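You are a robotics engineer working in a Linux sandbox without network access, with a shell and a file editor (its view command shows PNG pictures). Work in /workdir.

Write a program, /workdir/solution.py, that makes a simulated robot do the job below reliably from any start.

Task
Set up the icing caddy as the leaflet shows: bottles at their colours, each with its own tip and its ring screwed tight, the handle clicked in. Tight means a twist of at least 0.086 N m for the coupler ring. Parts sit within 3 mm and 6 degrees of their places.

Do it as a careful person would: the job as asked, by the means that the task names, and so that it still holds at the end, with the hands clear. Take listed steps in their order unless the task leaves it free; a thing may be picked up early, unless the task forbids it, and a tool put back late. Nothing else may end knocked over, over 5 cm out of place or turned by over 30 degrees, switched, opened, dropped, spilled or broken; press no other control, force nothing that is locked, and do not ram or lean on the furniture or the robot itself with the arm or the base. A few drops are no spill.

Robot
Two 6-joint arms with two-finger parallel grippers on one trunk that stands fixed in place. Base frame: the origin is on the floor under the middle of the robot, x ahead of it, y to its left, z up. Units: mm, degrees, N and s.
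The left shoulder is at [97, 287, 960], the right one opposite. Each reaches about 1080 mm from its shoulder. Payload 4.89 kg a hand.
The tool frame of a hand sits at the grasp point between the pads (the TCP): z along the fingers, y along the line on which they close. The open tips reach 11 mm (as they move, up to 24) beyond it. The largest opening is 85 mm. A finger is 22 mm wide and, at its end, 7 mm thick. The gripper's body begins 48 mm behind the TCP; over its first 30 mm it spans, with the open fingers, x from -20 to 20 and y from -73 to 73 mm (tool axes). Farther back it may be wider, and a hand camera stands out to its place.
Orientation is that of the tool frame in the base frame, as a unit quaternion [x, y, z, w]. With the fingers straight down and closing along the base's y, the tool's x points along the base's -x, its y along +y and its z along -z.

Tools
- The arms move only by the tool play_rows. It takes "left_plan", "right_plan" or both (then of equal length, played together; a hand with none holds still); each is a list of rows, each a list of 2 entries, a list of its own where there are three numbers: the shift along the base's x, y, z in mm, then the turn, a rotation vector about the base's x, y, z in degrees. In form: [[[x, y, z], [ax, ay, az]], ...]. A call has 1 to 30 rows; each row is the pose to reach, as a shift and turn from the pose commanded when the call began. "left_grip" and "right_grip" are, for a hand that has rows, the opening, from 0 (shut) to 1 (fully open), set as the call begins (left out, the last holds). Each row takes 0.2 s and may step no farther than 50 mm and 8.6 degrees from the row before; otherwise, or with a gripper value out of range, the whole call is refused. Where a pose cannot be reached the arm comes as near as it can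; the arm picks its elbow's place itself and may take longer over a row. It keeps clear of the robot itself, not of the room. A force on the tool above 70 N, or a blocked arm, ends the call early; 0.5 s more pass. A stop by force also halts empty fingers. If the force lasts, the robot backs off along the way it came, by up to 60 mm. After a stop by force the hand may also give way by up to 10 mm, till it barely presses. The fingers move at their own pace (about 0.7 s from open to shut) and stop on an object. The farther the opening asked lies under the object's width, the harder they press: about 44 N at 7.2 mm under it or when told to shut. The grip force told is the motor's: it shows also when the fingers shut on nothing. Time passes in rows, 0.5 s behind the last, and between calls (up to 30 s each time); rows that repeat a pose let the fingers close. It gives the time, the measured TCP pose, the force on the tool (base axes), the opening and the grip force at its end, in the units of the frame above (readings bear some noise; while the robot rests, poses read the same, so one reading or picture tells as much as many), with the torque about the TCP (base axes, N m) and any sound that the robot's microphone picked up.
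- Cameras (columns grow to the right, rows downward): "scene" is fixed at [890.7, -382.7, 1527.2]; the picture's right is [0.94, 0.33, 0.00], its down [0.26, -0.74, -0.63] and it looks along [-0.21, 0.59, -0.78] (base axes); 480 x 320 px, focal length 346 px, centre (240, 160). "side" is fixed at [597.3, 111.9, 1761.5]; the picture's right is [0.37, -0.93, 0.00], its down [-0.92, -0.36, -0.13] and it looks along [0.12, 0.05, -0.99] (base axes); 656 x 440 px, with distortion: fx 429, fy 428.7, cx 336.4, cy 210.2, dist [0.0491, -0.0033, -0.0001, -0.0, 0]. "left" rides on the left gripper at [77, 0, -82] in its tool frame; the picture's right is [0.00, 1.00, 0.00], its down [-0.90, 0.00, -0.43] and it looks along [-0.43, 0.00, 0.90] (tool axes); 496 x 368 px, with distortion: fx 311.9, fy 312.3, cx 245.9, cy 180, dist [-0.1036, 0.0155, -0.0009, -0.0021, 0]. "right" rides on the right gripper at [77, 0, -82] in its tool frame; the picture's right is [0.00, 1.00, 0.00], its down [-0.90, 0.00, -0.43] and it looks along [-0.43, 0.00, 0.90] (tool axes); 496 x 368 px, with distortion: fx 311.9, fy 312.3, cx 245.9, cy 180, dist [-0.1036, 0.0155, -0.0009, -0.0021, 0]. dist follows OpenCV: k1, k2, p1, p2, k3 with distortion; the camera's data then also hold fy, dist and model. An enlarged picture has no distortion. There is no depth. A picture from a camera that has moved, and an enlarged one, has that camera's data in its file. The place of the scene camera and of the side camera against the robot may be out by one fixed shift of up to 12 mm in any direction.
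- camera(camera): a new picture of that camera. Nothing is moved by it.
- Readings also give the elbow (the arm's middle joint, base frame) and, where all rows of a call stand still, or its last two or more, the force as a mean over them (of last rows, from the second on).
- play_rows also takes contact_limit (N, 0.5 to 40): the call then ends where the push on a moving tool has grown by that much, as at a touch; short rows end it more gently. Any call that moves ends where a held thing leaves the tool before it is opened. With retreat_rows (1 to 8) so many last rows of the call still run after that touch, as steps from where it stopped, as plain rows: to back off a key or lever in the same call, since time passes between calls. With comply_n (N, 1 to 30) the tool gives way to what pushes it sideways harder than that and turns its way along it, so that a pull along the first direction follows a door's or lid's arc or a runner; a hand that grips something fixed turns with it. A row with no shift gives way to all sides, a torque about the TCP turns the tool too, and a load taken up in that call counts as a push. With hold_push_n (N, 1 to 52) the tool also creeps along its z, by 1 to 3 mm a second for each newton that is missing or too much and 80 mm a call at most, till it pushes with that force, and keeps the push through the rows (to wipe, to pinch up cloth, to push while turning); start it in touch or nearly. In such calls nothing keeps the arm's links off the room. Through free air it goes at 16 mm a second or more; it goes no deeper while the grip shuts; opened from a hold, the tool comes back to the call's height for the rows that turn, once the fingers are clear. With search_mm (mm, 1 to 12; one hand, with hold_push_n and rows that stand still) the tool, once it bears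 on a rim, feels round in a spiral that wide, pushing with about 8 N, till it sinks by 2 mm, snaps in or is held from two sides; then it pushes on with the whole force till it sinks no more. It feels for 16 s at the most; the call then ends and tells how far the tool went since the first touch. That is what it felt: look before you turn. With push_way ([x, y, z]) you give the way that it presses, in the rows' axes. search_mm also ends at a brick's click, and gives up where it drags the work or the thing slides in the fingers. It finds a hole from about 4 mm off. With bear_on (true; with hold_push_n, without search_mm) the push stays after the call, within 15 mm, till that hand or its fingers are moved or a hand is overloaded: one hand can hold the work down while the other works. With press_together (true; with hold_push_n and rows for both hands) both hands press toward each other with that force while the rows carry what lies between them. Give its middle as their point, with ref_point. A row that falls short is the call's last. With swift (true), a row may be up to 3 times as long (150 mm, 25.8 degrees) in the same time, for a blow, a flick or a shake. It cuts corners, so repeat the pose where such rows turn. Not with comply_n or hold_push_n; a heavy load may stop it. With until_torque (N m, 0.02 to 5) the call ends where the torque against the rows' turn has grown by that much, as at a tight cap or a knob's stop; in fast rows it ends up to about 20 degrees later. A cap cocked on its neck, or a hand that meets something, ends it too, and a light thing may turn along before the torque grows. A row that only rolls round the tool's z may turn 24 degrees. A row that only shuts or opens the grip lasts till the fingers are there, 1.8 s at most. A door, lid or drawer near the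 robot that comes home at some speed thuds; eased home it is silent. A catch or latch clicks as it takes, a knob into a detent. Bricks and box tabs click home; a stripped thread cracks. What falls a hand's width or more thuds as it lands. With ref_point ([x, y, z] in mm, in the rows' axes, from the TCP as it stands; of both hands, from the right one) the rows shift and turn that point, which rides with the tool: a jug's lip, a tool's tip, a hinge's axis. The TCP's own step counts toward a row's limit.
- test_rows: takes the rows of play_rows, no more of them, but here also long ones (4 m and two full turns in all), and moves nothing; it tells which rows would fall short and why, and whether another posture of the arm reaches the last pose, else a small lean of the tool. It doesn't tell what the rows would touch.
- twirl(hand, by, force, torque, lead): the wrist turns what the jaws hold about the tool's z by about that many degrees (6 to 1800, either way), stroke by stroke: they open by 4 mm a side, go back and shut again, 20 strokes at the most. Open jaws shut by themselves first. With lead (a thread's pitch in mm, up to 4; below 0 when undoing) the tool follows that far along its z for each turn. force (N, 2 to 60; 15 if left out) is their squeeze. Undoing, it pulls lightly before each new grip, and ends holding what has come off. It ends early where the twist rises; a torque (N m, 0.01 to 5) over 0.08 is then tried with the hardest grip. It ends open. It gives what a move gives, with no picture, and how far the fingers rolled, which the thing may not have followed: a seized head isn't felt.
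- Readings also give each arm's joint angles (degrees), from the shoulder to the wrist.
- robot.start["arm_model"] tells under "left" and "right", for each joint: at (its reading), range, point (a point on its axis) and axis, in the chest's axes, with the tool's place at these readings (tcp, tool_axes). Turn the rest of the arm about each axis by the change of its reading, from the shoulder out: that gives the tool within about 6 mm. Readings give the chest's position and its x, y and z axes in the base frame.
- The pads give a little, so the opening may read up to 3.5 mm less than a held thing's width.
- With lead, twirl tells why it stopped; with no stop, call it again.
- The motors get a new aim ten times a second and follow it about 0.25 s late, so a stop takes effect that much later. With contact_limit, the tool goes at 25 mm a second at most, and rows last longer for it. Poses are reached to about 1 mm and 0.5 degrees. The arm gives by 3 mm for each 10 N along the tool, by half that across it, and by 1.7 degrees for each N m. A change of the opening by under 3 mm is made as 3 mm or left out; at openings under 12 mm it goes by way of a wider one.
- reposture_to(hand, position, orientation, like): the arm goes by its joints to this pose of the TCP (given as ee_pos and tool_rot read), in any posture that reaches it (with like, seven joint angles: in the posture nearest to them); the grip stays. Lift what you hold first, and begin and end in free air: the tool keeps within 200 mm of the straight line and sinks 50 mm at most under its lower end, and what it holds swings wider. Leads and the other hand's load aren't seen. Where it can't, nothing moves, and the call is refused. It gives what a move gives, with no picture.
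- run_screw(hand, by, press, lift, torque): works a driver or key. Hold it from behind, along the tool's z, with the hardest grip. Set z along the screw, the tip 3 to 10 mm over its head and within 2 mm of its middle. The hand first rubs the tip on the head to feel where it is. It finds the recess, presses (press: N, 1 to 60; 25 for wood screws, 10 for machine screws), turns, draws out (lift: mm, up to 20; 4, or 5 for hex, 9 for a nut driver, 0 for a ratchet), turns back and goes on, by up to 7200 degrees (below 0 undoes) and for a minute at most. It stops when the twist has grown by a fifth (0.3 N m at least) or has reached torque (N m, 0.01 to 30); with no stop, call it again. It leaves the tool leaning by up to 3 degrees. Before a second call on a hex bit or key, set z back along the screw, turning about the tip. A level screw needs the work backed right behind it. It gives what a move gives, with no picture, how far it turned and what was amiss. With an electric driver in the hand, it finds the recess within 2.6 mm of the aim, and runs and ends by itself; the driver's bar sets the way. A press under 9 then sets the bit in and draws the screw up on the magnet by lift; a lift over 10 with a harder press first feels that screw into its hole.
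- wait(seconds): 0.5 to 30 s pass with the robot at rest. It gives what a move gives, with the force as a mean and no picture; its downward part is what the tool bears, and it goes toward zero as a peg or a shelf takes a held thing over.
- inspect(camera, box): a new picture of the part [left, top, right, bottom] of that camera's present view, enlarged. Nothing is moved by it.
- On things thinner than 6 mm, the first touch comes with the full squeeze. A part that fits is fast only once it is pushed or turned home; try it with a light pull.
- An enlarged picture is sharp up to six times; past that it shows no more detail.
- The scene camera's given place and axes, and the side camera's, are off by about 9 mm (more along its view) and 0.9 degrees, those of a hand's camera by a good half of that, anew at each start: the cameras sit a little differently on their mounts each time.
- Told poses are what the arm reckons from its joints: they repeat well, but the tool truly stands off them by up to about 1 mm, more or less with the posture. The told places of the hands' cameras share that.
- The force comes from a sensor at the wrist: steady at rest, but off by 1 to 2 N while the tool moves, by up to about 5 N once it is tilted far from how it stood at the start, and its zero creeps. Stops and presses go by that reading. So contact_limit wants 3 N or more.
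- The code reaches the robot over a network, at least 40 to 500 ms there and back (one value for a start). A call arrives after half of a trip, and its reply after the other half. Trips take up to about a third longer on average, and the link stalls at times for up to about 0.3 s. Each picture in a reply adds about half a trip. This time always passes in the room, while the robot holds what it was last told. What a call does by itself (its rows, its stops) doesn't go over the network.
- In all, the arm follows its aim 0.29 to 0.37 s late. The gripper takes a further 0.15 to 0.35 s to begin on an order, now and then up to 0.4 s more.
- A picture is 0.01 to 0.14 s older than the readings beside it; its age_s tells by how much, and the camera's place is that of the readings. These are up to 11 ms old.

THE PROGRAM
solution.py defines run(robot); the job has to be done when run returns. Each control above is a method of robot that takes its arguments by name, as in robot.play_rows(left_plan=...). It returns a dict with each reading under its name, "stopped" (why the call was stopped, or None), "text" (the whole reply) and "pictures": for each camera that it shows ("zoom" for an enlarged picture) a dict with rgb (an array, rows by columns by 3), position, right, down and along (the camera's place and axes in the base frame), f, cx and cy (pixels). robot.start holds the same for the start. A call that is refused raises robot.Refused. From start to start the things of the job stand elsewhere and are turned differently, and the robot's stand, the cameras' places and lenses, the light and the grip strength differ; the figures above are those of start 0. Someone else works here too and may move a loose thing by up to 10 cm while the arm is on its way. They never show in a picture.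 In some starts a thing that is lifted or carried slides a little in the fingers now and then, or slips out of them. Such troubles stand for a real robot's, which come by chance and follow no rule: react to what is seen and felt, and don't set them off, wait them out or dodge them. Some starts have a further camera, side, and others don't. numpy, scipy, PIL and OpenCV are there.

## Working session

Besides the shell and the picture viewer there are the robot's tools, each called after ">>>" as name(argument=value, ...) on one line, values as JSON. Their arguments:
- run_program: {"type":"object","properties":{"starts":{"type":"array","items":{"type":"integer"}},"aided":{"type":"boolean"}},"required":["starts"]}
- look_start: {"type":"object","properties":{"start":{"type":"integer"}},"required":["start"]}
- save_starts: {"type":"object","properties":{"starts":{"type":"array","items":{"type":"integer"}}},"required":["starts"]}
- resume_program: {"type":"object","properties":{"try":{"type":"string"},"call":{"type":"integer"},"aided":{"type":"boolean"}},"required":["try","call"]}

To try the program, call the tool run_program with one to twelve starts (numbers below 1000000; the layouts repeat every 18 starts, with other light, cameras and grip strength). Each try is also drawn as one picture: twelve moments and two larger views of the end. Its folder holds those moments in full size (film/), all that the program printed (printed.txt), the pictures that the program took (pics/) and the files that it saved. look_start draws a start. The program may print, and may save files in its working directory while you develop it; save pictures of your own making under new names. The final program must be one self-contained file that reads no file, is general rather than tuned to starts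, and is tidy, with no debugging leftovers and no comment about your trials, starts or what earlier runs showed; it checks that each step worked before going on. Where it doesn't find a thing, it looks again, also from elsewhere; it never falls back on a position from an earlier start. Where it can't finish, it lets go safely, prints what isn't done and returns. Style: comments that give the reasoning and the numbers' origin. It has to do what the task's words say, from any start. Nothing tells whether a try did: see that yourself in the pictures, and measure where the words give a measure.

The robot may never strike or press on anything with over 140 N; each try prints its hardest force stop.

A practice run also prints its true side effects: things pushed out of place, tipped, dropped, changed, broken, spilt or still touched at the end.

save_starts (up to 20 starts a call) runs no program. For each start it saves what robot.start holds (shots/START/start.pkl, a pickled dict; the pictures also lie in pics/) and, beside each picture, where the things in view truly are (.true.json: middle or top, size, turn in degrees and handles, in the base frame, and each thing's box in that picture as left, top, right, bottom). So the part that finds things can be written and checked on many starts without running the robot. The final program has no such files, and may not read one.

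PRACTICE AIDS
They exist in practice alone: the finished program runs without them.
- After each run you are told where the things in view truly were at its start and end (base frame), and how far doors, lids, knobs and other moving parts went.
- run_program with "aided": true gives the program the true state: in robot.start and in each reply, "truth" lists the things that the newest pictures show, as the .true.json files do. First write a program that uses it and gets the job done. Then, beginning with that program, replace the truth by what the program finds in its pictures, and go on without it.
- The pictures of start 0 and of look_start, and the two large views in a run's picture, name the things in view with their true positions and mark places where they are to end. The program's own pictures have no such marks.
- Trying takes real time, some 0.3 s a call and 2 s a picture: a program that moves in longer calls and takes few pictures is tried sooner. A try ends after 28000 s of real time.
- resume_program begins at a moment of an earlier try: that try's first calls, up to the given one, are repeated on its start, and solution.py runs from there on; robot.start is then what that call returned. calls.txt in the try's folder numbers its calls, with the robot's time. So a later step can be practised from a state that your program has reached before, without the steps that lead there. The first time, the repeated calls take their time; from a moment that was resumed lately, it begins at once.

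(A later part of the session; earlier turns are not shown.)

View /workdir/runs/038_start433/film.png

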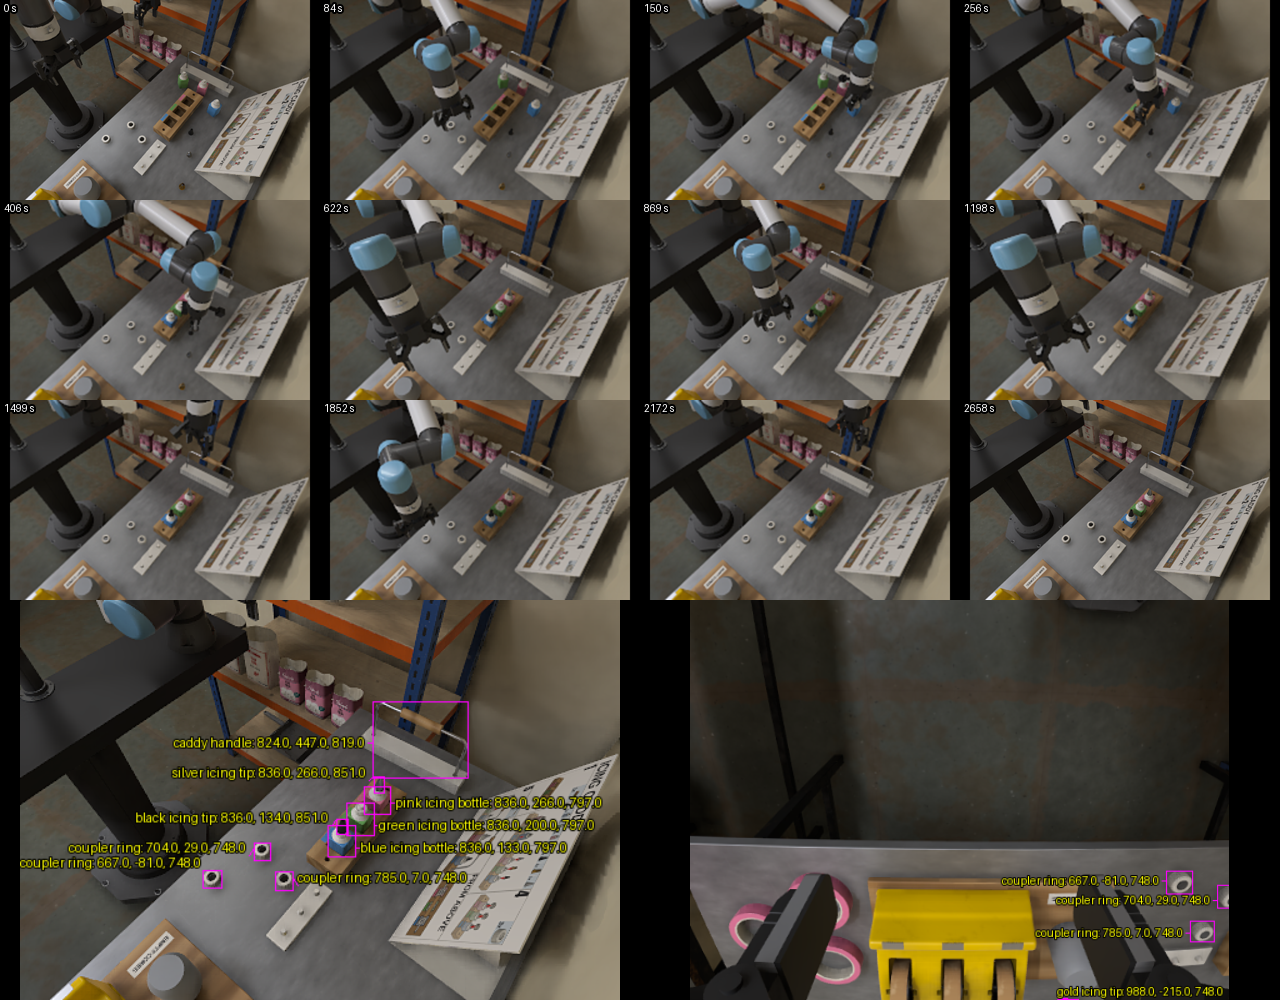

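```bash
cd /workdir && wc -l src/*.py && cat src/p6_bench.py
```

```text
   294 src/p1_shapes.py
   384 src/p2_view.py
   266 src/p3_find.py
   161 src/p4_arm.py
   302 src/p5_plan.py
   339 src/p6_bench.py
   343 src/p7_job.py
   160 src/z_dev.py
  2249 total
# ---------------------------------------------------------------------------------------------
# Looking over the bench
# ---------------------------------------------------------------------------------------------

SEARCH_AREA = (550, -420), (1250, 700)  # what the arms can work on, ahead of the trunk
# Overlapping wide views of that area (x, y, z, yaw, lean), from above the hands' starting height.
STATIONS = [(700, 330, 1080, 10, 0), (850, 340, 1050, 65, 5), (820, 300, 1040, 5, 5),
            (800, 130, 1040, -10, 5), (760, -30, 1030, -20, 10), (660, -30, 1070, -10, 0),
            (680, 160, 1080, 0, 0)]
# Views from the right hand that differ enough for the room to blur away behind its fingers.
RIGHT_STATIONS = [(650, -100, 1060, 0, 0), (720, -100, 1060, 25, 0), (790, -100, 1060, 10, 0),
                  (700, -100, 1060, 50, 0), (640, -100, 1060, 35, 0)]
COLOURS = ("blue", "pink", "green")  # the outer pockets first, while there is room between them
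# The leaflet's steps in order. Each names its parts, what they go on and where on that.
STEPS = [{f"{colour} bottle": ("caddy", shift(POCKET_X[colour], 0, POCKET_FLOOR)) for colour in COLOURS},
         {f"{TIP_OF[colour]} tip": (f"{colour} bottle", shift(0, 0, NECK_TOP)) for colour in COLOURS},
         {f"{colour} ring": (f"{colour} bottle", shift(0, 0, RING_STARTS)) for colour in COLOURS},
         {"handle": ("caddy", shift(0, 0, CADDY_TOP - LEG_DEPTH))}]
SEATS = {name: seat for step in STEPS for name, seat in step.items()}
FURNISHINGS = ("caddy", "leaflet", "rest", "rack")
BOTTLE_NAMES, RING_NAMES = ([f"{colour} {part}" for colour in POCKET_X] for part in ("bottle", "ring"))
TIP_NAMES = ["black tip", "gold tip", "silver tip"]
# A model that lies on the real thing scores 0.35 to 0.8. At the best wrong place of a whole search
# it scores up to 0.27, and at one given place that is empty about 0.
FOUND, FOUND_ANY_WAY, PRESENT = 0.3, 0.35, 0.2


class Bench(Room):
    """The room as the hands' cameras show it."""

    def __init__(self, left, right):
        super().__init__()
        self.left, self.right = left, right
        self.fitted = set()  # the parts that sit in the caddy and move with it
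        self.surveys = 0
        self.ground = None   # corners of an area that is known to be bench

    def rise(self, arm):
        """Straight up to about the hands' starting height, where nothing on the bench is in the way.

        A wrist that is between the shelf's boards has to come out sideways first.
        """
        (clear,) = self.tucked_in(arm, [arm.pose])
        if clear[1, 3] < arm.pose[1, 3] - 3:
            arm.go([clear], step=20)
        height = max(1030 - arm.pose[2, 3], 0)
        if height:
            arm.go(list(self.tucked_in(arm, between(arm.pose, shift(0, 0, height) @ arm.pose, 30))))

    def park(self, arm):
        if np.linalg.norm((PARKED[arm.side] - arm.pose)[:3, 3]) > 10:
            self.fly(arm, PARKED[arm.side])

    def fly(self, arm, goal):
        """An empty hand's move above everything, for when the bench isn't known."""
        self.rise(arm)
        arm.go(thinned(self.tucked_in(arm, between(arm.pose, goal, 15, safe_twist(arm, goal)))), OPEN)

    def wide_views(self, arm, tools):
        views = []
        for tool in tools:
            self.fly(arm, tool)
            views.append(arm.picture())
        return views

    def calibrate(self, views):
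        """Bare bench fills most of the pictures' upper half, so that half's median is its grey."""
        eye = views[0].eye
        eye.grey = np.median(np.vstack([view.rgb[20:200, 60:-60].reshape(-1, 3) for view in views]), 0)
        if calibrate_on_fingers(views) < 0.4:
            eye.mount, eye.calibrated = NOMINAL_MOUNT, False
            raise Setback("a hand's camera doesn't show its fingers clearly")

    def calibrate_right(self):
        """The right hand only sets parts down on the bench, and for that its fingers are gauge enough."""
        self.park(self.left)
        self.calibrate(self.wide_views(self.right, [shift(spot[:3]) @ looking(*spot[3:])
                                                    for spot in RIGHT_STATIONS]))

    def find_caddy(self, overview):
        """The first time, the bench's height is taken from where the views agree on the caddy."""
        (kind,), level = kinds("caddy"), self.level
        if level is None:
            level = max(range(660, 841, 12), key=lambda z: max(
                [score for score, _ in overview.candidates(kind, z)], default=0))
        found = find(kind, overview.views, overview, level, [], True)
        if not found or found[0][0] < 0.12:
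            raise Setback("the caddy isn't in sight")
        return fit(found[0][1], overview.views, SWIVEL + RISE, reach=8)

    def survey(self):
        """Finds everything anew; each survey looks from somewhat other places than the last."""
        arm, angle = self.left, 2.4 * self.surveys  # the golden angle never repeats
        aside = min(self.surveys, 1) * np.array([25 * np.cos(angle) - 15, 40 * np.sin(angle) - 20, 0])
        self.surveys += 1
        self.park(self.right)
        views = self.wide_views(arm, [shift(aside + spot[:3]) @ looking(*spot[3:]) for spot in STATIONS])
        if not arm.eye.calibrated:
            self.calibrate(views)
        caddy = self.find_caddy(Overview(views, *SEARCH_AREA))
        views += self.wide_views(arm, [aimed_at(caddy.middle, yaw, 0, 370) for yaw in (-75, 75)])
        if self.level is None:
            caddy = calibrate_on_thing(caddy, views, views)
        self.things = {name: thing for name, thing in self.things.items()
                       if name in self.fitted or name in FURNISHINGS}
        self.move_caddy(caddy)
        if match(caddy, views, self.others("caddy")) < FOUND:
            raise Setback("the caddy isn't clearly seen")
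        if self.level is None:
            self.level = caddy.pose[2, 3]
        overview = Overview(views, *SEARCH_AREA)
        for name in FURNISHINGS[1:]:
            self.find_furnishing(*kinds(name), overview)
        for name in SEATS:
            if name in self.fitted:
                self.check_fitted(name, views)
            elif self.clutter and name != "handle" and SEATS[name][0] in self.fitted | {"caddy"}:
                self.check_seat(name, views)
        self.find_parts(overview)

    def move_caddy(self, caddy):
        """The caddy stands loose; what sits in it goes along."""
        for name in self.fitted:
            self.things[name] = self.things[name].at(
                caddy.pose @ inverse(self.things["caddy"].pose) @ self.things[name].pose)
        self.things["caddy"] = caddy

    def unoccupied(self, overview, *names):
        """The cells that no known thing, but for the named ones, stands on."""
        points = overview.points(self.level + 6)
        return np.all([thing.distance(points, 10) > (-1 if thing.shape is RACK else 5)
                       for thing in self.others(*names)], 0)

    def find_furnishing(self, kind, overview):
        """One that was seen before is sought near there, and taken to be there if it is hidden."""
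        allowed = self.unoccupied(overview, kind.name)
        if kind.name in self.things:  # someone may have moved it by up to 100 mm
            allowed &= np.linalg.norm(overview.cells - self.things[kind.name].pose[:2, 3], axis=-1) < 130
        found = find(kind, overview.views, overview, self.level, self.others(kind.name), allowed)
        if found and found[0][0] > FOUND:
            self.things[kind.name] = found[0][1]
        elif kind.name not in self.things:
            raise Setback(f"the {kind.name} isn't in sight")

    def check_fitted(self, name, views):
        """A part that isn't seen in its place, even from near by, is sought like a loose one."""
        thing, others = self.things[name], self.others(name)
        if match(thing, views, others) < FOUND:
            views = self.close_views(self.left, thing, 3)
            thing = fit(thing, views, SLIDE + RISE, others)
            if match(thing, views, others) > PRESENT:
                self.things[name] = thing
            else:
                self.fitted.remove(name)
                del self.things[name]

    def seat_of(self, name):
        base, seat = SEATS[name]
        return self.things[base].pose @ seat

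    def check_seat(self, name, views):
        """A part that slipped may have dropped into its place, or askew onto it."""
        seated = Thing(name, kinds(name)[0].shape, self.seat_of(name))
        if match(seated, views, self.others()) > 0.18 and self.look_for(name, seated.middle):
            thing = self.things[name]
            if np.linalg.norm(thing.middle - seated.middle) < 3.5 and thing.tilt < 6:
                self.things[name] = seated.at(shift(thing.middle - seated.middle) @ seated.pose)
                self.fitted.add(name)

    def missing(self, names):
        return [name for name in names if name not in self.things]

    def find_parts(self, overview):
        """Large things first, since they hide the small ones and explain away their own edges."""
        views, small = overview.views, self.missing(RING_NAMES + TIP_NAMES)
        for name in self.missing(BOTTLE_NAMES + RING_NAMES):
            allowed = self.unoccupied(overview)
            found = find(kinds(name)[0], views, overview, self.level, self.others(), allowed)
            if found and found[0][0] > FOUND:
                self.things[name] = found[0][1]
        if "handle" not in self.fitted:
            self.find_handle(views)
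        if self.ground is None:
            self.ground = np.vstack([carry(thing.pose, thing.shape.bounds)[:, :2]
                                     for thing in self.others("leaflet")])
            # The handle's rest stands at the bench's left end; beyond that, a shelf is in the way.
            self.wall = self.things["rest"].middle[1] + 95
        self.clutter = Clutter(overview.without(self.others()), self.level)
        for name in self.missing(BOTTLE_NAMES):
            self.find_stray(name, overview)
            self.clutter = Clutter(overview.without(self.others()), self.level)
        doubtful = {name: self.find_small(name, overview) for name in small}
        for name in self.missing(small):
            self.find_stray(name, overview)
        for name in self.missing(small):  # a tip that mirrors the bench shows only part of its outline
            self.things.update({name: thing for score, thing in doubtful[name][:1]
                                if score > PRESENT and not taken(thing, self.others())})

    def find_handle(self, views):
        """The handle stands in the two holes of its rest."""
        handle = Thing("handle", HANDLE, self.things["rest"].pose @ shift(0, 0, REST_FLOOR))
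        handle = fit(handle, views, SWIVEL, self.others())
        if match(handle, views, self.others()) > FOUND:
            self.things["handle"] = handle

    def beyond_ground(self, overview):
        """For each cell, how far it lies outside the area that is known to be bench."""
        inside = np.zeros(overview.cells.shape[:2], np.uint8)
        corners = ((self.ground - overview.low) / overview.CELL).astype(np.int32)
        cv2.fillConvexPoly(inside, cv2.convexHull(corners[:, ::-1].copy()), 1)
        return -depth_inside(inside > 0)

    def open_ground(self, overview, shape):
        """The cells where a part may have come to rest. A bottle not yet found passes for clutter."""
        return ((self.beyond_ground(overview) < 200) & (overview.cells[..., 1] < self.wall)
                & ((self.clutter.inside < -12) | (shape is BOTTLE)))

    def find_small(self, name, overview):
        """A ring or tip is too small in the wide views to be sure of, so likely ones get a closer look.

        Returns the fits that weren't good enough to go by, best first.
        """
        self.things.pop(name, None)
        others, views, doubtful = self.others(), overview.views, []
        overview = overview.without(others)
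        allowed = self.unoccupied(overview) & self.open_ground(overview, kinds(name)[0].shape)
        found = [entry for kind in kinds(name)
                 for entry in find(kind, views, overview, self.level, others, allowed, count=4)]
        for _, thing in apart(found)[:5]:
            self.things[name] = thing
            close = self.close_views(self.left, thing, 2, margin=22)
            del self.things[name]
            base = np.r_[thing.middle[:2], self.level]
            levels = (0, RACK_TOP) if self.things["rack"].distance(base[None])[0] < 12 else (0,)
            fits = []
            for kind in kinds(name):
                poses = [shift(base + level * Z) @ stance for level in levels for stance in kind.stances]
                edges, thing = settle(kind, poses, close, others, span=14, tries=6)
                fits.append((edges * np.sqrt(colour_agreement(kind.skin, thing, close, others)), thing))
            score, thing = best_first(fits)[0]
            if not mistaken(thing, close, others):
                if score > FOUND:
                    self.things[name] = thing
                    break
                doubtful.append((score, thing))
        return best_first(doubtful)

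    def stray_places(self, name, overview):
        """Places on or beside other things where the part's colour and unexplained edges show."""
        shape, others, colour = kinds(name)[0].shape, self.others(), name.split()[0]
        large = [thing for thing in others if thing.shape in (CADDY, RACK, REST, BOTTLE, HANDLE)]
        openings = Thing("openings", CADDY_OPENINGS, self.things["caddy"].pose)
        overview = overview.without([thing for thing in others if thing not in large], large + [openings])
        colours, width = {BOTTLE: ([colour], 54), RING: (["white", "busy"], 20)}.get(
            shape, ([colour, "busy"], 20))
        heights = self.level + np.arange(8, 125, 8)  # up to the top of a bottle in the caddy
        points = np.stack([overview.points(z) for z in heights], 2)
        gap = np.min([thing.distance(points) for thing in others], 0)
        score = (overview.blobs(colours, width, heights) * self.open_ground(overview, shape)[..., None]
                 * (gap > 3) * (gap < shape.box.half.max() + 8))
        peaks = (score == ndimage.maximum_filter(score, (9, 9, 7))) & (score > 0.1)
        return list(points[peaks][np.argsort(-score[peaks])])

    def find_stray(self, name, overview):
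        """A part that isn't on the bare bench may lie on, or lean against, something else."""
        kind, family = kinds(name)[0], next(step for step in STEPS if name in step)
        over_caddy = self.things["caddy"].distance(overview.points(self.level + 20)) < 15
        found = find(kind, overview.views, overview, self.level + CADDY_TOP, self.others(), over_caddy)
        on_caddy = [thing.middle for score, thing in found if score > FOUND]
        seats = [carry(self.seat_of(other), kind.shape.box.centre) for other in family
                 if other not in self.fitted and SEATS[other][0] in self.fitted]
        places = self.stray_places(name, overview)
        for point in on_caddy + places[:2] + seats + places[2:6]:
            if self.look_for(name, point):
                return

    def look_for(self, name, point):
        """Whether three close views show the part near the point, in whatever pose."""
        kind, others = kinds(name)[0], self.others()
        self.things[name] = Thing(name, kind.shape, shift(point - kind.shape.box.centre))
        views = self.close_views(self.left, self.things[name], 3, margin=26)
        fits = best_first(tumble(kind, point, views, others))
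        del self.things[name]
        if fits and fits[0][0] > FOUND_ANY_WAY and not mistaken(fits[0][1], views, others):
            self.things[name] = fits[0][1]
        return name in self.things

    def travel(self, arm, goal, opening=None):
        """One arm goes to the goal by a clear route, while the other is parked."""
        self.park(self.right if arm is self.left else self.left)
        arm.go(self.route(arm, goal, arm.opening if opening is None else opening), opening)

    def close_views(self, arm, thing, count, margin=12.0):
        views = []
        for tool in self.viewpoints(arm, thing, count):
            self.travel(arm, tool, OPEN)
            views.append(arm.picture(thing, margin))
        return views

    def hiding(self, arm, name):
        """All that may hide the named thing from the arm's camera."""
        return self.others(name) + ([arm.held] if arm.load else [])

    def in_sight(self, arm, name):
        """Whether the camera has 300 mm of the thing's edges in view, enough to tell its pose."""
        thing, view = self.things[name], View(arm.lens, arm.pose, arm.opening, arm.eye)
        return len(seen_edges(thing, view, self.hiding(arm, name))[0]) * thing.shape.pitch > 300

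    def refit(self, arm, name, ways=SWIVEL):
        """The named thing as an enlarged picture from here shows it, if it is still about there."""
        known, others = self.things[name], self.hiding(arm, name)
        views, offsets = [arm.picture(known)], lattice(*[np.arange(-6, 6.1, 1.5)] * 2, (0,))
        # Highlights and shadows make edges too, so each mm from the known place counts against a fit.
        scores = matches(known, views, others, offsets, slack=0.9) - 0.004 * np.linalg.norm(offsets, axis=1)
        reach = 2 + 0.02 * known.shape.box.half.max()
        fits = [fit(known.at(shift(offset) @ known.pose), views, ways, others, reach)
                for offset in (0 * X, offsets[scores.argmax()])]
        thing = max(fits, key=lambda thing: match(thing, views, others)
                    - 0.01 * np.linalg.norm(thing.middle - known.middle))
        if match(thing, views, others) < PRESENT:
            raise Setback(f"the {name} isn't where it was")
        if name == "caddy":
            self.move_caddy(thing)
        self.things[name] = thing
        return thing

    def free_spots(self, count, near, pull):
        """Places on the bench with room round them; a mm from `near` counts as `pull` mm less room."""
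        overview = Overview([], *SEARCH_AREA)
        points = overview.points(self.level + 10)
        room = np.min([thing.distance(points, 0) for thing in self.others() + [self.clutter]], 0)
        score = np.minimum(room, 90) - pull * np.linalg.norm(overview.cells - near[:2], axis=-1)
        score[(self.beyond_ground(overview) > -10) | (room < 35)] = -np.inf
        spots = []
        while len(spots) < count and np.isfinite(score).any():
            spot = overview.cells[np.unravel_index(score.argmax(), score.shape)]
            spots.append(np.r_[spot, self.level])
            score[np.linalg.norm(overview.cells - spot, axis=-1) < 70] = -np.inf
        return spots
```

```bash
cd /workdir && cat src/p5_plan.py
```

```text
# ---------------------------------------------------------------------------------------------
# Planning: ways to hold a part, and routes that touch nothing
# ---------------------------------------------------------------------------------------------

HOVER = 65.0  # the hand comes straight down from this height; there the part is in mid-picture


def looking(yaw, lean):
    """The hand turned to the left by `yaw`, its fingers leaning away from the camera by `lean`."""
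    return turn(Z, yaw) @ turn(Y, -lean) @ DOWN


def aimed_at(point, yaw, lean, distance):
    """The tool's pose that shows the point 8 degrees above mid-picture, clear of the fingers."""
    sight = NOMINAL_MOUNT @ turn(X, 8) @ shift(0, 0, distance)
    return shift(point) @ looking(yaw, lean) @ shift(-sight[:3, 3])


class Grasp:
    """The tool's pose in a part's frame, the part's width there and the opening to come with.

    Costs only rank the choices: 1 is about as bad as a lean of 20 degrees.
    """

    def __init__(self, pose, width, opening, cost):
        self.pose, self.width, self.opening, self.cost = pose, width, opening, cost


def pinches(width, floor, openings, leans, pose=np.eye(4), cost=0):
    """Grasps across a standing part's axis, with the pads' lowest corner `floor` mm up the part."""
    return [Grasp(pose @ shift(0, 0, floor + 11 * abs(np.sin(np.radians(lean)))) @ turn(Y, lean) @ DOWN
                  @ shift(0, 0, -finger_reach(width)), width, opening, cost + (lean / 20) ** 2 + 2 * k)
            for lean in sorted({sign * lean for lean in leans for sign in (-1, 1)})
            for k, opening in enumerate(openings)]


def lying_pinches(shape, z, width, opening, leans, skews=(0,), cost=6):
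    """Grasps on a fallen part, through its axis at z and down to 1 mm over the bench."""
    point, grasps = carry(LYING[shape], z * Z), []
    for lean, skew, camera_side in itertools.product(leans, skews, (0, 180)):
        depth = min((point[2] - 1 - 11 * abs(np.sin(np.radians(lean)))) / np.cos(np.radians(lean)), 10)
        tool = (shift(point) @ turn(Z, skew) @ turn(Y, lean) @ DOWN @ turn(Z, camera_side)
                @ shift(0, 0, depth - finger_reach(width)))
        grasps.append(Grasp(inverse(LYING[shape]) @ tool, width, opening,
                            cost + (lean / 30) ** 2 + (wrap(skew, 90) / 12) ** 2))
    return grasps


def bottle_grasps():
    """By the body, above the 28 mm that go into the pocket; failing that, by the round neck."""
    by_neck = [grasp for yaw in range(0, 90, 15)
               for grasp in pinches(NECK_WIDTH, 67, (40,), (12, 20, 30), turn(Z, yaw), cost=12)]
    return (pinches(BODY_WIDTH, 36, (60, 50), (0, 6, 12, 20, 30, 40, 50)) + by_neck
            + lying_pinches(BOTTLE, 32, BODY_WIDTH, 58, range(-45, 46, 15)))


def ring_grasps():
    """A ring that lies upside down is turned over in two quarter turns, by way of its edge."""
    return (pinches(RING_WIDTH, 2.5, (52, 42), (0, 6, 12, 20, 30, 40, 50))
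            + pinches(RING_WIDTH, 2.5, (48,), (0, 25, 40, 50), inverse(RING_FLIPPED))
            + lying_pinches(RING, 8.5, RING_WIDTH, 48, (-25, 0, 25)))


def tip_grasps(shape):
    """A tip is held below its waist, since the cone above would squeeze out of the pads.

    With the flange at the pads' very edge, the hand can stand a fallen tip up; else only move it.
    """
    return (pinches(TIP_WIDTH, 3, (32, 26), (0, 6, 12, 20, 30, 40, 50))
            + lying_pinches(shape, 9, 21, 30, (16, 20, 24), cost=7)
            + lying_pinches(shape, 6, 21, 30, range(-48, 13, 12))
            + lying_pinches(shape, 6, 21, 42, range(-48, 49, 12), (-30, -15, 15, 30), cost=8)
            + lying_pinches(shape, TIP_HEIGHT / 2, TIP_HEIGHT, 48, (-24, -12, 0, 12, 24), (90,), cost=12))


def handle_grasps():
    """The wooden grip in the middle of the pads, the hand rolled round it and leaning along it.

    Only with some roll and a lean of 15 degrees or more does the camera see a leg's end.
    """
    return [Grasp(shift(0, 0, GRIP_Z) @ turn(X, roll) @ turn(Y, lean) @ DOWN @ shift(0, 0, -5), 21.6, 50,
                  (roll / 20) ** 2 + ((lean - 22) / 5) ** 2 + 8 * (roll == 0))
            for roll in range(-40, 41, 8) for lean in (-20, -10, 0, 8, 15, 22, 30)]


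def loose_pinches(shape, *places):
    """Grasps of last resort, for a part that fell against something.

    It is taken at (z, width) places on its axis, from any side and with any part of the pads' ends,
    as long as the fingers clear the rest of it.
    """
    grasps = [Grasp(shift(0, 0, z) @ turn(Y, lean) @ DOWN @ shift(aside, 0, depth - finger_reach(width)),
                    width, width + 10, 40 + abs(aside) - depth / 2)
              for (z, width), lean, aside, depth
              in itertools.product(places, range(0, 360, 18), (-7, 0, 7), (3, 8))]
    return [grasp for grasp in grasps for balls in [hand_balls(grasp.width)]
            if np.all(shape.distance(carry(grasp.pose, balls[:, :3])) > balls[:, 3] - 1.5)]


# For each shape: its usual grasps, those of last resort, and a turn about its z that leaves it the same.
GRASPS = {BOTTLE: (bottle_grasps(),
                   loose_pinches(BOTTLE, *[(z, BODY_WIDTH) for z in (6, 30, 54)], (76, NECK_WIDTH)), 90),
          RING: (ring_grasps(), loose_pinches(RING, (3, RING_WIDTH), (12, RING_WIDTH)), 15),
          HANDLE: (handle_grasps(), [], 180),
          **{shape: (tip_grasps(shape), loose_pinches(shape, (0.5, 22), (8, TIP_WIDTH)), 15)
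             for shape in TIPS.values()}}
STROKE, STROKE_OPENING = 90.0, 43.0  # a ring is screwed on in quarter turns, opened by 4.5 mm a side


class Transfer:
    """One pick and place: the tool takes the thing at `tool` and leaves it in the pose `goal`."""

    def __init__(self, cost, arm, thing, grasp, tool, goal):
        self.cost, self.arm, self.thing = cost, arm, thing
        self.grasp, self.tool, self.goal = grasp, tool, goal
        self.origin = None  # where the thing was as the fingers shut
        self.weight = None  # the wrist's upward force with the thing hanging free


class Room:
    """What the arms have to keep clear of."""

    def __init__(self):
        self.things = {}
        self.clutter = None
        self.level = None  # the bench's height
        # A shelf stands on the left, so nothing of the arm may go farther that way than this.
        self.wall = 540.0  # till the bench is known: as far as the parked arm reaches

    def others(self, *names):
        return [thing for name, thing in self.things.items() if name not in names]

    def clearances(self, arm, tools, opening, ignore=(), load=None):
        """For each obstacle and tool pose, the gap left by arm, hand and load; the bench is first."""
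        balls = hand_balls(opening)
        if load is not None:
            points = carry(load.pose, load.shape.edges(1000 * X)[0][::3])
            balls = np.vstack([balls, np.c_[points, np.zeros(len(points))]])
        centres = balls[:, :3] @ tools[:, :3, :3].transpose(0, 2, 1) + tools[:, None, :3, 3]
        centres, radii = np.hstack([centres, Posture(arm, tools).balls]), np.r_[balls[:, 3], Posture.RADII]
        gaps = [(centres[..., 2] - radii).min(1) - self.level, self.wall - (centres[..., 1] + radii).max(1)]
        for thing in self.others(*ignore):  # gaps of over 25 mm needn't be known exactly
            size = np.linalg.norm(thing.shape.box.half)
            near = np.linalg.norm(centres - thing.middle, axis=-1) - radii < size + 25
            gap = np.full(near.shape, 25.0)
            gap[near] = thing.distance(centres[near]) - np.broadcast_to(radii, near.shape)[near]
            gaps.append(gap.min(1))
        return np.array(gaps + [(solid.distance(centres) - radii).min(1)
                                for solid in (self.clutter, arm.other_hand)])

    def pose_costs(self, arm, tools, openings, ignore, heights):
        """What speaks against each tool pose and the way straight up from it; inf if it won't do.

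        The cost rises steeply over the last 20 mm of the arm's reach, where it follows its aim less
        well, and as a gap falls under 4 mm, which is about twice the error of a place.
        """
        cost = np.zeros(len(tools))
        for height in (0, max(heights)):
            posture = Posture(arm, shift(0, 0, height) @ tools)
            cost += np.where(posture.sound & (posture.span < LONGEST_SPAN), 0, np.inf)
        cost += np.exp((np.minimum(posture.span, LONGEST_SPAN) - 805) / 8) + (posture.spin / 110) ** 2
        tightest = None
        for height, opening in itertools.product(heights, openings):
            fine = np.isfinite(cost)
            if not fine.any():
                return cost
            gaps = self.clearances(arm, shift(0, 0, height) @ tools[fine], opening, ignore)
            if tightest is None:
                tightest = np.full((len(gaps), len(tools)), np.inf)
            tightest[:, fine] = np.minimum(tightest[:, fine], gaps)
            cost[tightest.min(0) < 0.3] = np.inf
        return cost + 8 * np.exp(-np.maximum(tightest[1:], 0) / 4).sum(0)

    def holds(self, arm, thing, grasps, leaving=False):
        """For each grasp, the least cost of using it on the thing, and the tool's pose for that.

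        When `leaving` the thing, the fingers open only as far as it takes to let go.
        """
        variants = np.array(headings(np.eye(4), GRASPS[thing.shape][2]))
        tools = thing.pose @ variants[None] @ np.array([grasp.pose for grasp in grasps])[:, None]
        # The hand comes from above, and closes on a level line unless the thing is the handle.
        slope = abs(tools[..., 2, 1]) * (thing.shape is not HANDLE)
        sensible = (tools[..., 2, 2] < 0.1) & (slope < max(0.1, slope.min() + 0.05))
        costs = np.full(sensible.shape, np.inf)
        spans = [(grasp.width, release_opening(grasp) if leaving else grasp.opening) for grasp in grasps]
        for openings in set(spans):
            chosen = sensible & np.array([span == openings for span in spans])[:, None]
            if chosen.any():
                costs[chosen] = self.pose_costs(arm, tools[chosen], openings, [thing.name],
                                                (0, 15, 38, HOVER))
        best = costs.argmin(1)
        return costs.min(1), tools[np.arange(len(best)), best]

    def plans(self, arm, thing, goals):
        """The arm's best way to bring the thing in one hold to each goal pose that allows one."""
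        for grasps in filter(None, GRASPS[thing.shape][:2]):
            taking, takes = self.holds(arm, thing, grasps)
            usable = np.isfinite(taking)
            if usable.any():
                break
        grasps, taking, takes = list(itertools.compress(grasps, usable)), taking[usable], takes[usable]
        transfers = []
        for goal in goals if grasps else []:
            putting, puts = self.holds(arm, thing.at(goal), grasps, leaving=True)
            costs = taking + putting + [grasp.cost for grasp in grasps]
            k = costs.argmin()
            if np.isfinite(costs[k]):
                transfers.append(Transfer(costs[k], arm, thing, grasps[k], takes[k],
                                          puts[k] @ inverse(grasps[k].pose)))
        return transfers

    def mid_stroke(self, arm, ring, ignore):
        """The tool's pose on the ring from which it can turn half a stroke and more either way."""
        grasps = pinches(RING_WIDTH, 2.5, (STROKE_OPENING,), (0, 3, 6, 10, 14, 18, 24))
        axis = ring.pose[:3, 3]
        tools = np.array([shift(axis) @ pose for grasp in grasps for pose in headings(grasp.pose, 15)])
        costs = np.repeat([4 * grasp.cost for grasp in grasps], len(tools) // len(grasps))
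        costs += np.mean([self.pose_costs(arm, turn(Z, angle, axis) @ tools, (STROKE_OPENING,), ignore,
                                          (RING_HOME - RING_STARTS, HOVER))
                          for angle in np.linspace(STROKE / 2, -STROKE / 2 - 15, 6)], 0)
        if np.isinf(costs.min()):
            raise Setback(f"the hand has no room to turn the {ring.name}")
        return tools[costs.argmin()]

    def tucked_in(self, arm, tools):
        """The poses, drawn in where they would overstretch the arm or bring it to the wall."""
        tools = np.array(tools)
        for _ in range(6):
            posture = Posture(arm, tools)
            tools[:, :3, 3] -= np.maximum(posture.span - LONGEST_SPAN, 0)[:, None] * posture.out
            tools[:, 1, 3] -= np.maximum((posture.balls[..., 1] + Posture.RADII).max(1) - self.wall, 0)
        return tools

    def route(self, arm, goal, opening):
        """Poses to the goal: up, across and down, and no higher than is needed.

        An empty hand goes over everything that stands loose, as that may have been moved.
        """
        ends = np.array([arm.pose, goal])
        twist = safe_twist(arm, goal)
        gaps = self.clearances(arm, ends, opening, load=arm.load)
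        wanted = np.minimum(gaps.min(1, keepdims=True) - 1, 24 if arm.load else 15)  # a load may sag
        wanted[1] = min(wanted[1], -1)  # the wall has its margin in it already
        short = np.linalg.norm((goal - arm.pose)[:3, 3]) < 60
        best = (-np.inf, None)
        heights = (0, 60, 110, 160, 220, 300)[0 if short or arm.load else 2:]
        for pair in sorted(itertools.product(heights, heights), key=sum):
            a, b = (shift(0, 0, max(height - gap, 0)) @ end for end, height, gap in zip(ends, pair, gaps[0]))
            poses = between(arm.pose, a, 15) + between(a, b, 15, twist) + between(b, goal, 15)
            poses = self.tucked_in(arm, poses)
            spare = (self.clearances(arm, poses, opening, load=arm.load) - wanted).min()
            if np.all(abs(Posture(arm, poses).spin) < SPIN_LIMIT + 5) and spare > best[0]:
                best = (spare, poses)
            if best[0] >= 0:
                break
        if best[0] < -10:
            raise Setback(f"the {arm.side} arm has no clear way")
        return thinned(best[1])

    def viewpoints(self, arm, thing, count):
        """Tool poses for close views of the thing, from directions well apart."""
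        tools = np.array([aimed_at(thing.middle, yaw, lean, distance) for yaw in range(0, 360, 20)
                          for lean in (0, 15, 30) for distance in (210, 270, 340)])
        eyes = (tools @ arm.eye.mount)[:, :3, 3]
        cost = self.pose_costs(arm, tools, (OPEN,), (), (0, -15))
        cost += np.linalg.norm(eyes - thing.middle, axis=1) / 50
        corners = thing.middle + 0.7 * (carry(thing.pose, thing.shape.bounds) - thing.middle)
        for k in np.flatnonzero(np.isfinite(cost)):
            cost[k] += 8 * hidden(corners, eyes[k], self.others(thing.name)).mean()
        chosen = []
        while len(chosen) < count and np.isfinite(cost).any():
            k = cost.argmin()
            chosen.append(tools[k])
            cost += 8 * np.exp(-(angle_between(eyes - thing.middle, eyes[k] - thing.middle) / 28) ** 2)
        return chosen


def safe_twist(arm, goal):
    """The turn about the vertical from here to the goal that doesn't pass the last joint's stop."""
    posture = Posture(arm, np.array([arm.pose, goal]))
    _, _, z, w = Rotation.from_matrix((goal @ inverse(arm.pose))[:3, :3]).as_quat()
    twist = 2 * np.degrees(np.arctan2(z, w))
    by_joints = np.degrees(np.diff(posture.pan)[0]) - np.diff(posture.spin)[0]
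    return by_joints + wrap(twist - by_joints)


def release_opening(grasp):
    """5.5 mm a side frees the part and still fits between its neighbours."""
    return min(grasp.opening, grasp.width + 11)


def thinned(poses):
    """Only as many of the closely spaced poses as the rows' limits need."""
    kept = [poses[0]]
    for pose, following in zip(poses[1:], poses[2:]):
        if (np.linalg.norm((following - kept[-1])[:3, 3]) > 35
                or np.linalg.norm(rotation_vector(following @ inverse(kept[-1]))) > 5.9):
            kept.append(pose)
    return kept + [poses[-1]]
```

```bash
cd /workdir && sed -n 1,175p src/p7_job.py; echo ......; sed -n 285,343p src/p7_job.py
```

```text
# ---------------------------------------------------------------------------------------------
# The job
# ---------------------------------------------------------------------------------------------

# How each shape goes in: from how high (mm), with what touch (N), and how high it may stay (mm).
# A ring near its thread may have caught it, and would take the bottle along if it were lifted again.
ENTRIES = {BOTTLE: (33, 8, 6), RING: (46, 4, 10), HANDLE: (26, 6, 8),
           **{shape: (15, 4, 3) for shape in TIPS.values()}}
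TIGHT = 0.16  # N m: about twice the 0.086 that the task asks, and half of what turns the loose caddy
TIGHT_ENOUGH = 0.112  # if the pads slip sooner: 0.086 and three tenths more for the sensor's error
MOST_SETBACKS, MOST_DETOURS = 24, 16  # about two for each of the ten parts, so that the work ends


def tip_of(bottle):
    return TIP_OF[bottle.split()[0]] + " tip"


class Job:
    """The steps of the work, and what is done so far."""

    def __init__(self, robot):
        self.left, self.right = Arm(robot, "left"), Arm(robot, "right")
        self.bench = Bench(self.left, self.right)
        self.tight = set()  # the rings that are screwed down
        self.detours = 0
        self.transfer = None  # the pick and place that is under way

    # Taking and putting

    def take(self, transfer):
        """Looks at the thing once more from just above, as it may have been moved, and lifts it."""
        arm, bench, grasp, name = transfer.arm, self.bench, transfer.grasp, transfer.thing.name
        bench.travel(arm, shift(0, 0, HOVER) @ transfer.tool, grasp.opening)
        thing = bench.refit(arm, name)
        tool = thing.pose @ inverse(transfer.thing.pose) @ transfer.tool
        self.come_down(arm, tool, name)
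        self.close_on(arm, thing, grasp.width)
        # Closing centres and squares the thing between the pads.
        short = (inverse(arm.pose) @ tool)[:3, 3] * (1, 0, 1)
        arm.load, self.transfer = thing.at(shift(short) @ inverse(grasp.pose)), transfer
        transfer.origin = arm.held.pose
        del bench.things[name]
        arm.go([shift(0, 0, HOVER) @ arm.pose], step=12)
        self.check_hold(arm)

    def come_down(self, arm, tool, name):
        """Straight down round the thing, feeling for 5 N; the force reads up to 2 N off in motion."""
        arm.go([shift(0, 0, HOVER - 10) @ tool], within=0.8)
        if not arm.feel(tool, 5):
            arm.go([tool], within=0.6)
        elif arm.pose[2, 3] < tool[2, 3] + 2.5:
            arm.go([shift(0, 0, 1.5) @ arm.pose])  # off the bench again
        else:
            raise Setback(f"the fingers met something on their way to the {name}")

    def close_on(self, arm, thing, width):
        """5 mm under the width gives some 25 N; the handle, pushed by friction alone, gets all."""
        arm.grip(0 if thing.shape is HANDLE else width - 5.5)
        if not -4 < arm.opening - width < 2.5 or arm.squeeze < 5:  # the pads give by up to 3.5 mm
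            raise Setback(f"the fingers didn't close on the {thing.name}")

    def check_hold(self, arm):
        """Emptied fingers go on to the opening that was asked, and there they stop squeezing."""
        if arm.squeeze < 5 or arm.opening < 5:
            raise Setback(f"the {arm.load.name} slipped out of the fingers")

    def measure_load(self, arm):
        """Looks how the load lies in the fingers now.

        A degree of the handle's roll takes its legs' ends 2.4 mm aside, so the one in sight is enlarged.
        """
        self.check_hold(arm)
        held = arm.held
        view = arm.picture(held, margin=15)
        if held.shape is HANDLE:
            end = max(carry(held.pose, np.outer((-LEG_X, LEG_X), X)), key=arm.pose[:3, 0].dot)
            held = fit_held_handle(held, view, arm.picture(Thing("end", SPOT, shift(end)), margin=40))
        else:
            held = fit_held_part(held, view)
        arm.load = held.at(inverse(arm.pose) @ held.pose)

    def aim(self, arm, goal, base):
        """The goal and the load's pose in the hand, both brought up to date from just above it."""
        bench = self.bench
        # From 70 mm higher, the handle's leg is seen against plain bench, clear of the wooden edges.
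        height = HOVER + 70 * (arm.load.shape is HANDLE)
        bench.travel(arm, shift(0, 0, height) @ goal @ inverse(arm.load.pose))
        self.measure_load(arm)
        if base is None:
            return goal
        before = bench.things[base].pose
        if base == "caddy" or base != "rest" and bench.in_sight(arm, "caddy"):
            bench.refit(arm, "caddy", SWIVEL + RISE)
        if base != "caddy":
            bench.refit(arm, base)
        if arm.load.shape is RING:  # once the ring is on, a missing tip can't be added
            bench.refit(arm, tip_of(base))
        return bench.things[base].pose @ inverse(before) @ goal

    def lower(self, arm, goal, entry, newtons):
        """Lowers the load, finely aimed from `entry` mm up, till it bears; returns how high it stayed."""
        tool = goal @ inverse(arm.load.pose)
        arm.go([shift(0, 0, HOVER - 10) @ tool], step=20)
        self.transfer.weight = arm.force[2]
        if not arm.feel(shift(0, 0, entry) @ tool, 8):
            arm.go([shift(0, 0, entry) @ tool], within=0.4)
            arm.feel(shift(0, 0, -6) @ tool, newtons, step=1.5)
        self.check_hold(arm)
        return arm.pose[2, 3] - tool[2, 3]

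    def insert(self, arm, goal, base, entry, newtons, slack):
        """Lowers the load into its place. After each miss it looks again, then also tries aside."""
        aside = 3.5 if arm.load.shape is HANDLE else 1.5  # the legs' ends are far from the fingers
        for offset in aside * np.array([0 * X, 0 * X, X, -X, Y, -Y]):
            goal = self.aim(arm, goal, base)
            if self.lower(arm, shift(offset) @ goal, entry, newtons) < slack:
                return goal
            self.measure_load(arm)  # a load that has sagged on the way down bears early, too
            if arm.held.pose[2, 3] - goal[2, 3] < slack:
                return goal
            arm.go([shift(0, 0, 20) @ arm.pose], step=8)
        raise Setback(f"the {arm.load.name} didn't go into its place")

    def release(self, arm, pose):
        thing, arm.load = arm.load.at(pose), None
        self.bench.things[thing.name] = thing
        arm.grip(release_opening(self.transfer.grasp))
        arm.go([shift(0, 0, HOVER) @ arm.pose], step=12)

    def set_down(self, arm, goal):
        """Leaves the load on the bench, or the handle in its rest, whose holes alone tell where that is."""
        if arm.load.shape is HANDLE:
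            holes = self.bench.things["rest"].pose @ shift(0, 0, REST_FLOOR)
            goal = holes if holes[:3, 0] @ goal[:3, 0] > 0 else holes @ turn(Z, 180)
            goal = self.insert(arm, goal, "rest", 36, 6, 5)
        else:
            self.lower(arm, self.aim(arm, goal, None), 20, 4)
        self.release(arm, goal)

    def seat(self, arm, goal):
        """Puts the load into its place, lets go and looks whether it has stayed there."""
        name, shape = arm.load.name, arm.load.shape
        goal = self.insert(arm, goal, SEATS[name][0], *ENTRIES[shape])
        if shape is HANDLE:
            self.click_in(arm)
        self.bench.fitted.add(name)
        self.release(arm, goal)
        if self.bench.in_sight(arm, "caddy"):
            self.bench.refit(arm, "caddy")
        self.bench.refit(arm, name)

    def click_in(self, arm):
        """Pushes the handle home, tries it with a light pull and leaves it without strain.

        Push fits take up to 45 N, so the push ends at the click or at 55 N.
        """
        unloaded = self.transfer.weight
        for _ in range(2):
            for _ in range(20):  # the arm gives by 0.3 to 0.6 mm a newton, so a step adds 4 to 8 N
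                if arm.nudge(shift(0, 0, -2.5)) or arm.heard or arm.force[2] - unloaded > 55:
                    break
            depth = arm.pose[2, 3]
            # 4 N lift a loose handle, but not the caddy with its bottles (10 N).
            while arm.force[2] - unloaded > -4 and arm.pose[2, 3] < depth + 8:
                arm.nudge(shift(0, 0, np.clip(0.25 * (arm.force[2] - unloaded + 5), 0.8, 5)))
            if arm.force[2] - unloaded <= -4:
                arm.nudge(shift(0, 0, -2))
                return
        raise Setback("the handle didn't click in")

    # Screwing a ring on

    def screw(self, name):
        """Turns the ring down its thread, stroke by stroke, until it is tight."""
        arm, bench, bottle = self.left, self.bench, SEATS[name][0]
......
        if not transfer.arm.eye.calibrated:
            bench.calibrate_right()
        self.take(transfer)
        if transfer in direct:
            self.seat(transfer.arm, transfer.goal)
        else:
            self.detours += 1
            self.set_down(transfer.arm, transfer.goal)
            bench.survey()

    def left_to_do(self, names):
        return [name for name in names
                if name not in self.bench.fitted or name in RING_NAMES and name not in self.tight]

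    def work(self):
        """Always goes on with the leaflet's first step that isn't complete."""
        self.bench.survey()
        while names := next(filter(None, map(self.left_to_do, STEPS)), None):
            placed = [name for name in names if name in self.bench.fitted]
            if placed:
                self.screw(placed[0])
            else:
                self.bring(names)

    def let_go(self, arm):
        """What the hand still holds goes back to where it was taken from; then the hand rises.

        Each stage is tried, whatever became of the one before.
        """
            if arm.load:
                self.check_hold(arm)
                self.set_down(arm, self.transfer.origin)
            if arm.load:  # with no way back, it is lowered onto whatever is under it
                self.check_hold(arm)
                arm.feel(shift(0, 0, self.bench.level - arm.pose[2, 3]) @ arm.pose, 5)
        arm.load = None
            if arm.squeeze > 3 or arm.opening < 10:
                arm.grip(arm.opening + 10)
            self.bench.rise(arm)


def run(robot):
    job = Job(robot)
    for _ in range(MOST_SETBACKS):
        try:
            job.work()
            break
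        except Exception as setback:  # whatever it was, no hand may be left holding something
            print(f"Setback: {setback}.")
            job.let_go(job.left)
            job.let_go(job.right)
    for arm in (job.left, job.right):
        with contextlib.suppress(Setback, robot.Refused):
            job.bench.park(arm)
    left_over = job.left_to_do(SEATS)
    print("Not done: " + ", ".join(left_over) + "." if left_over else "The caddy is set up.")
```

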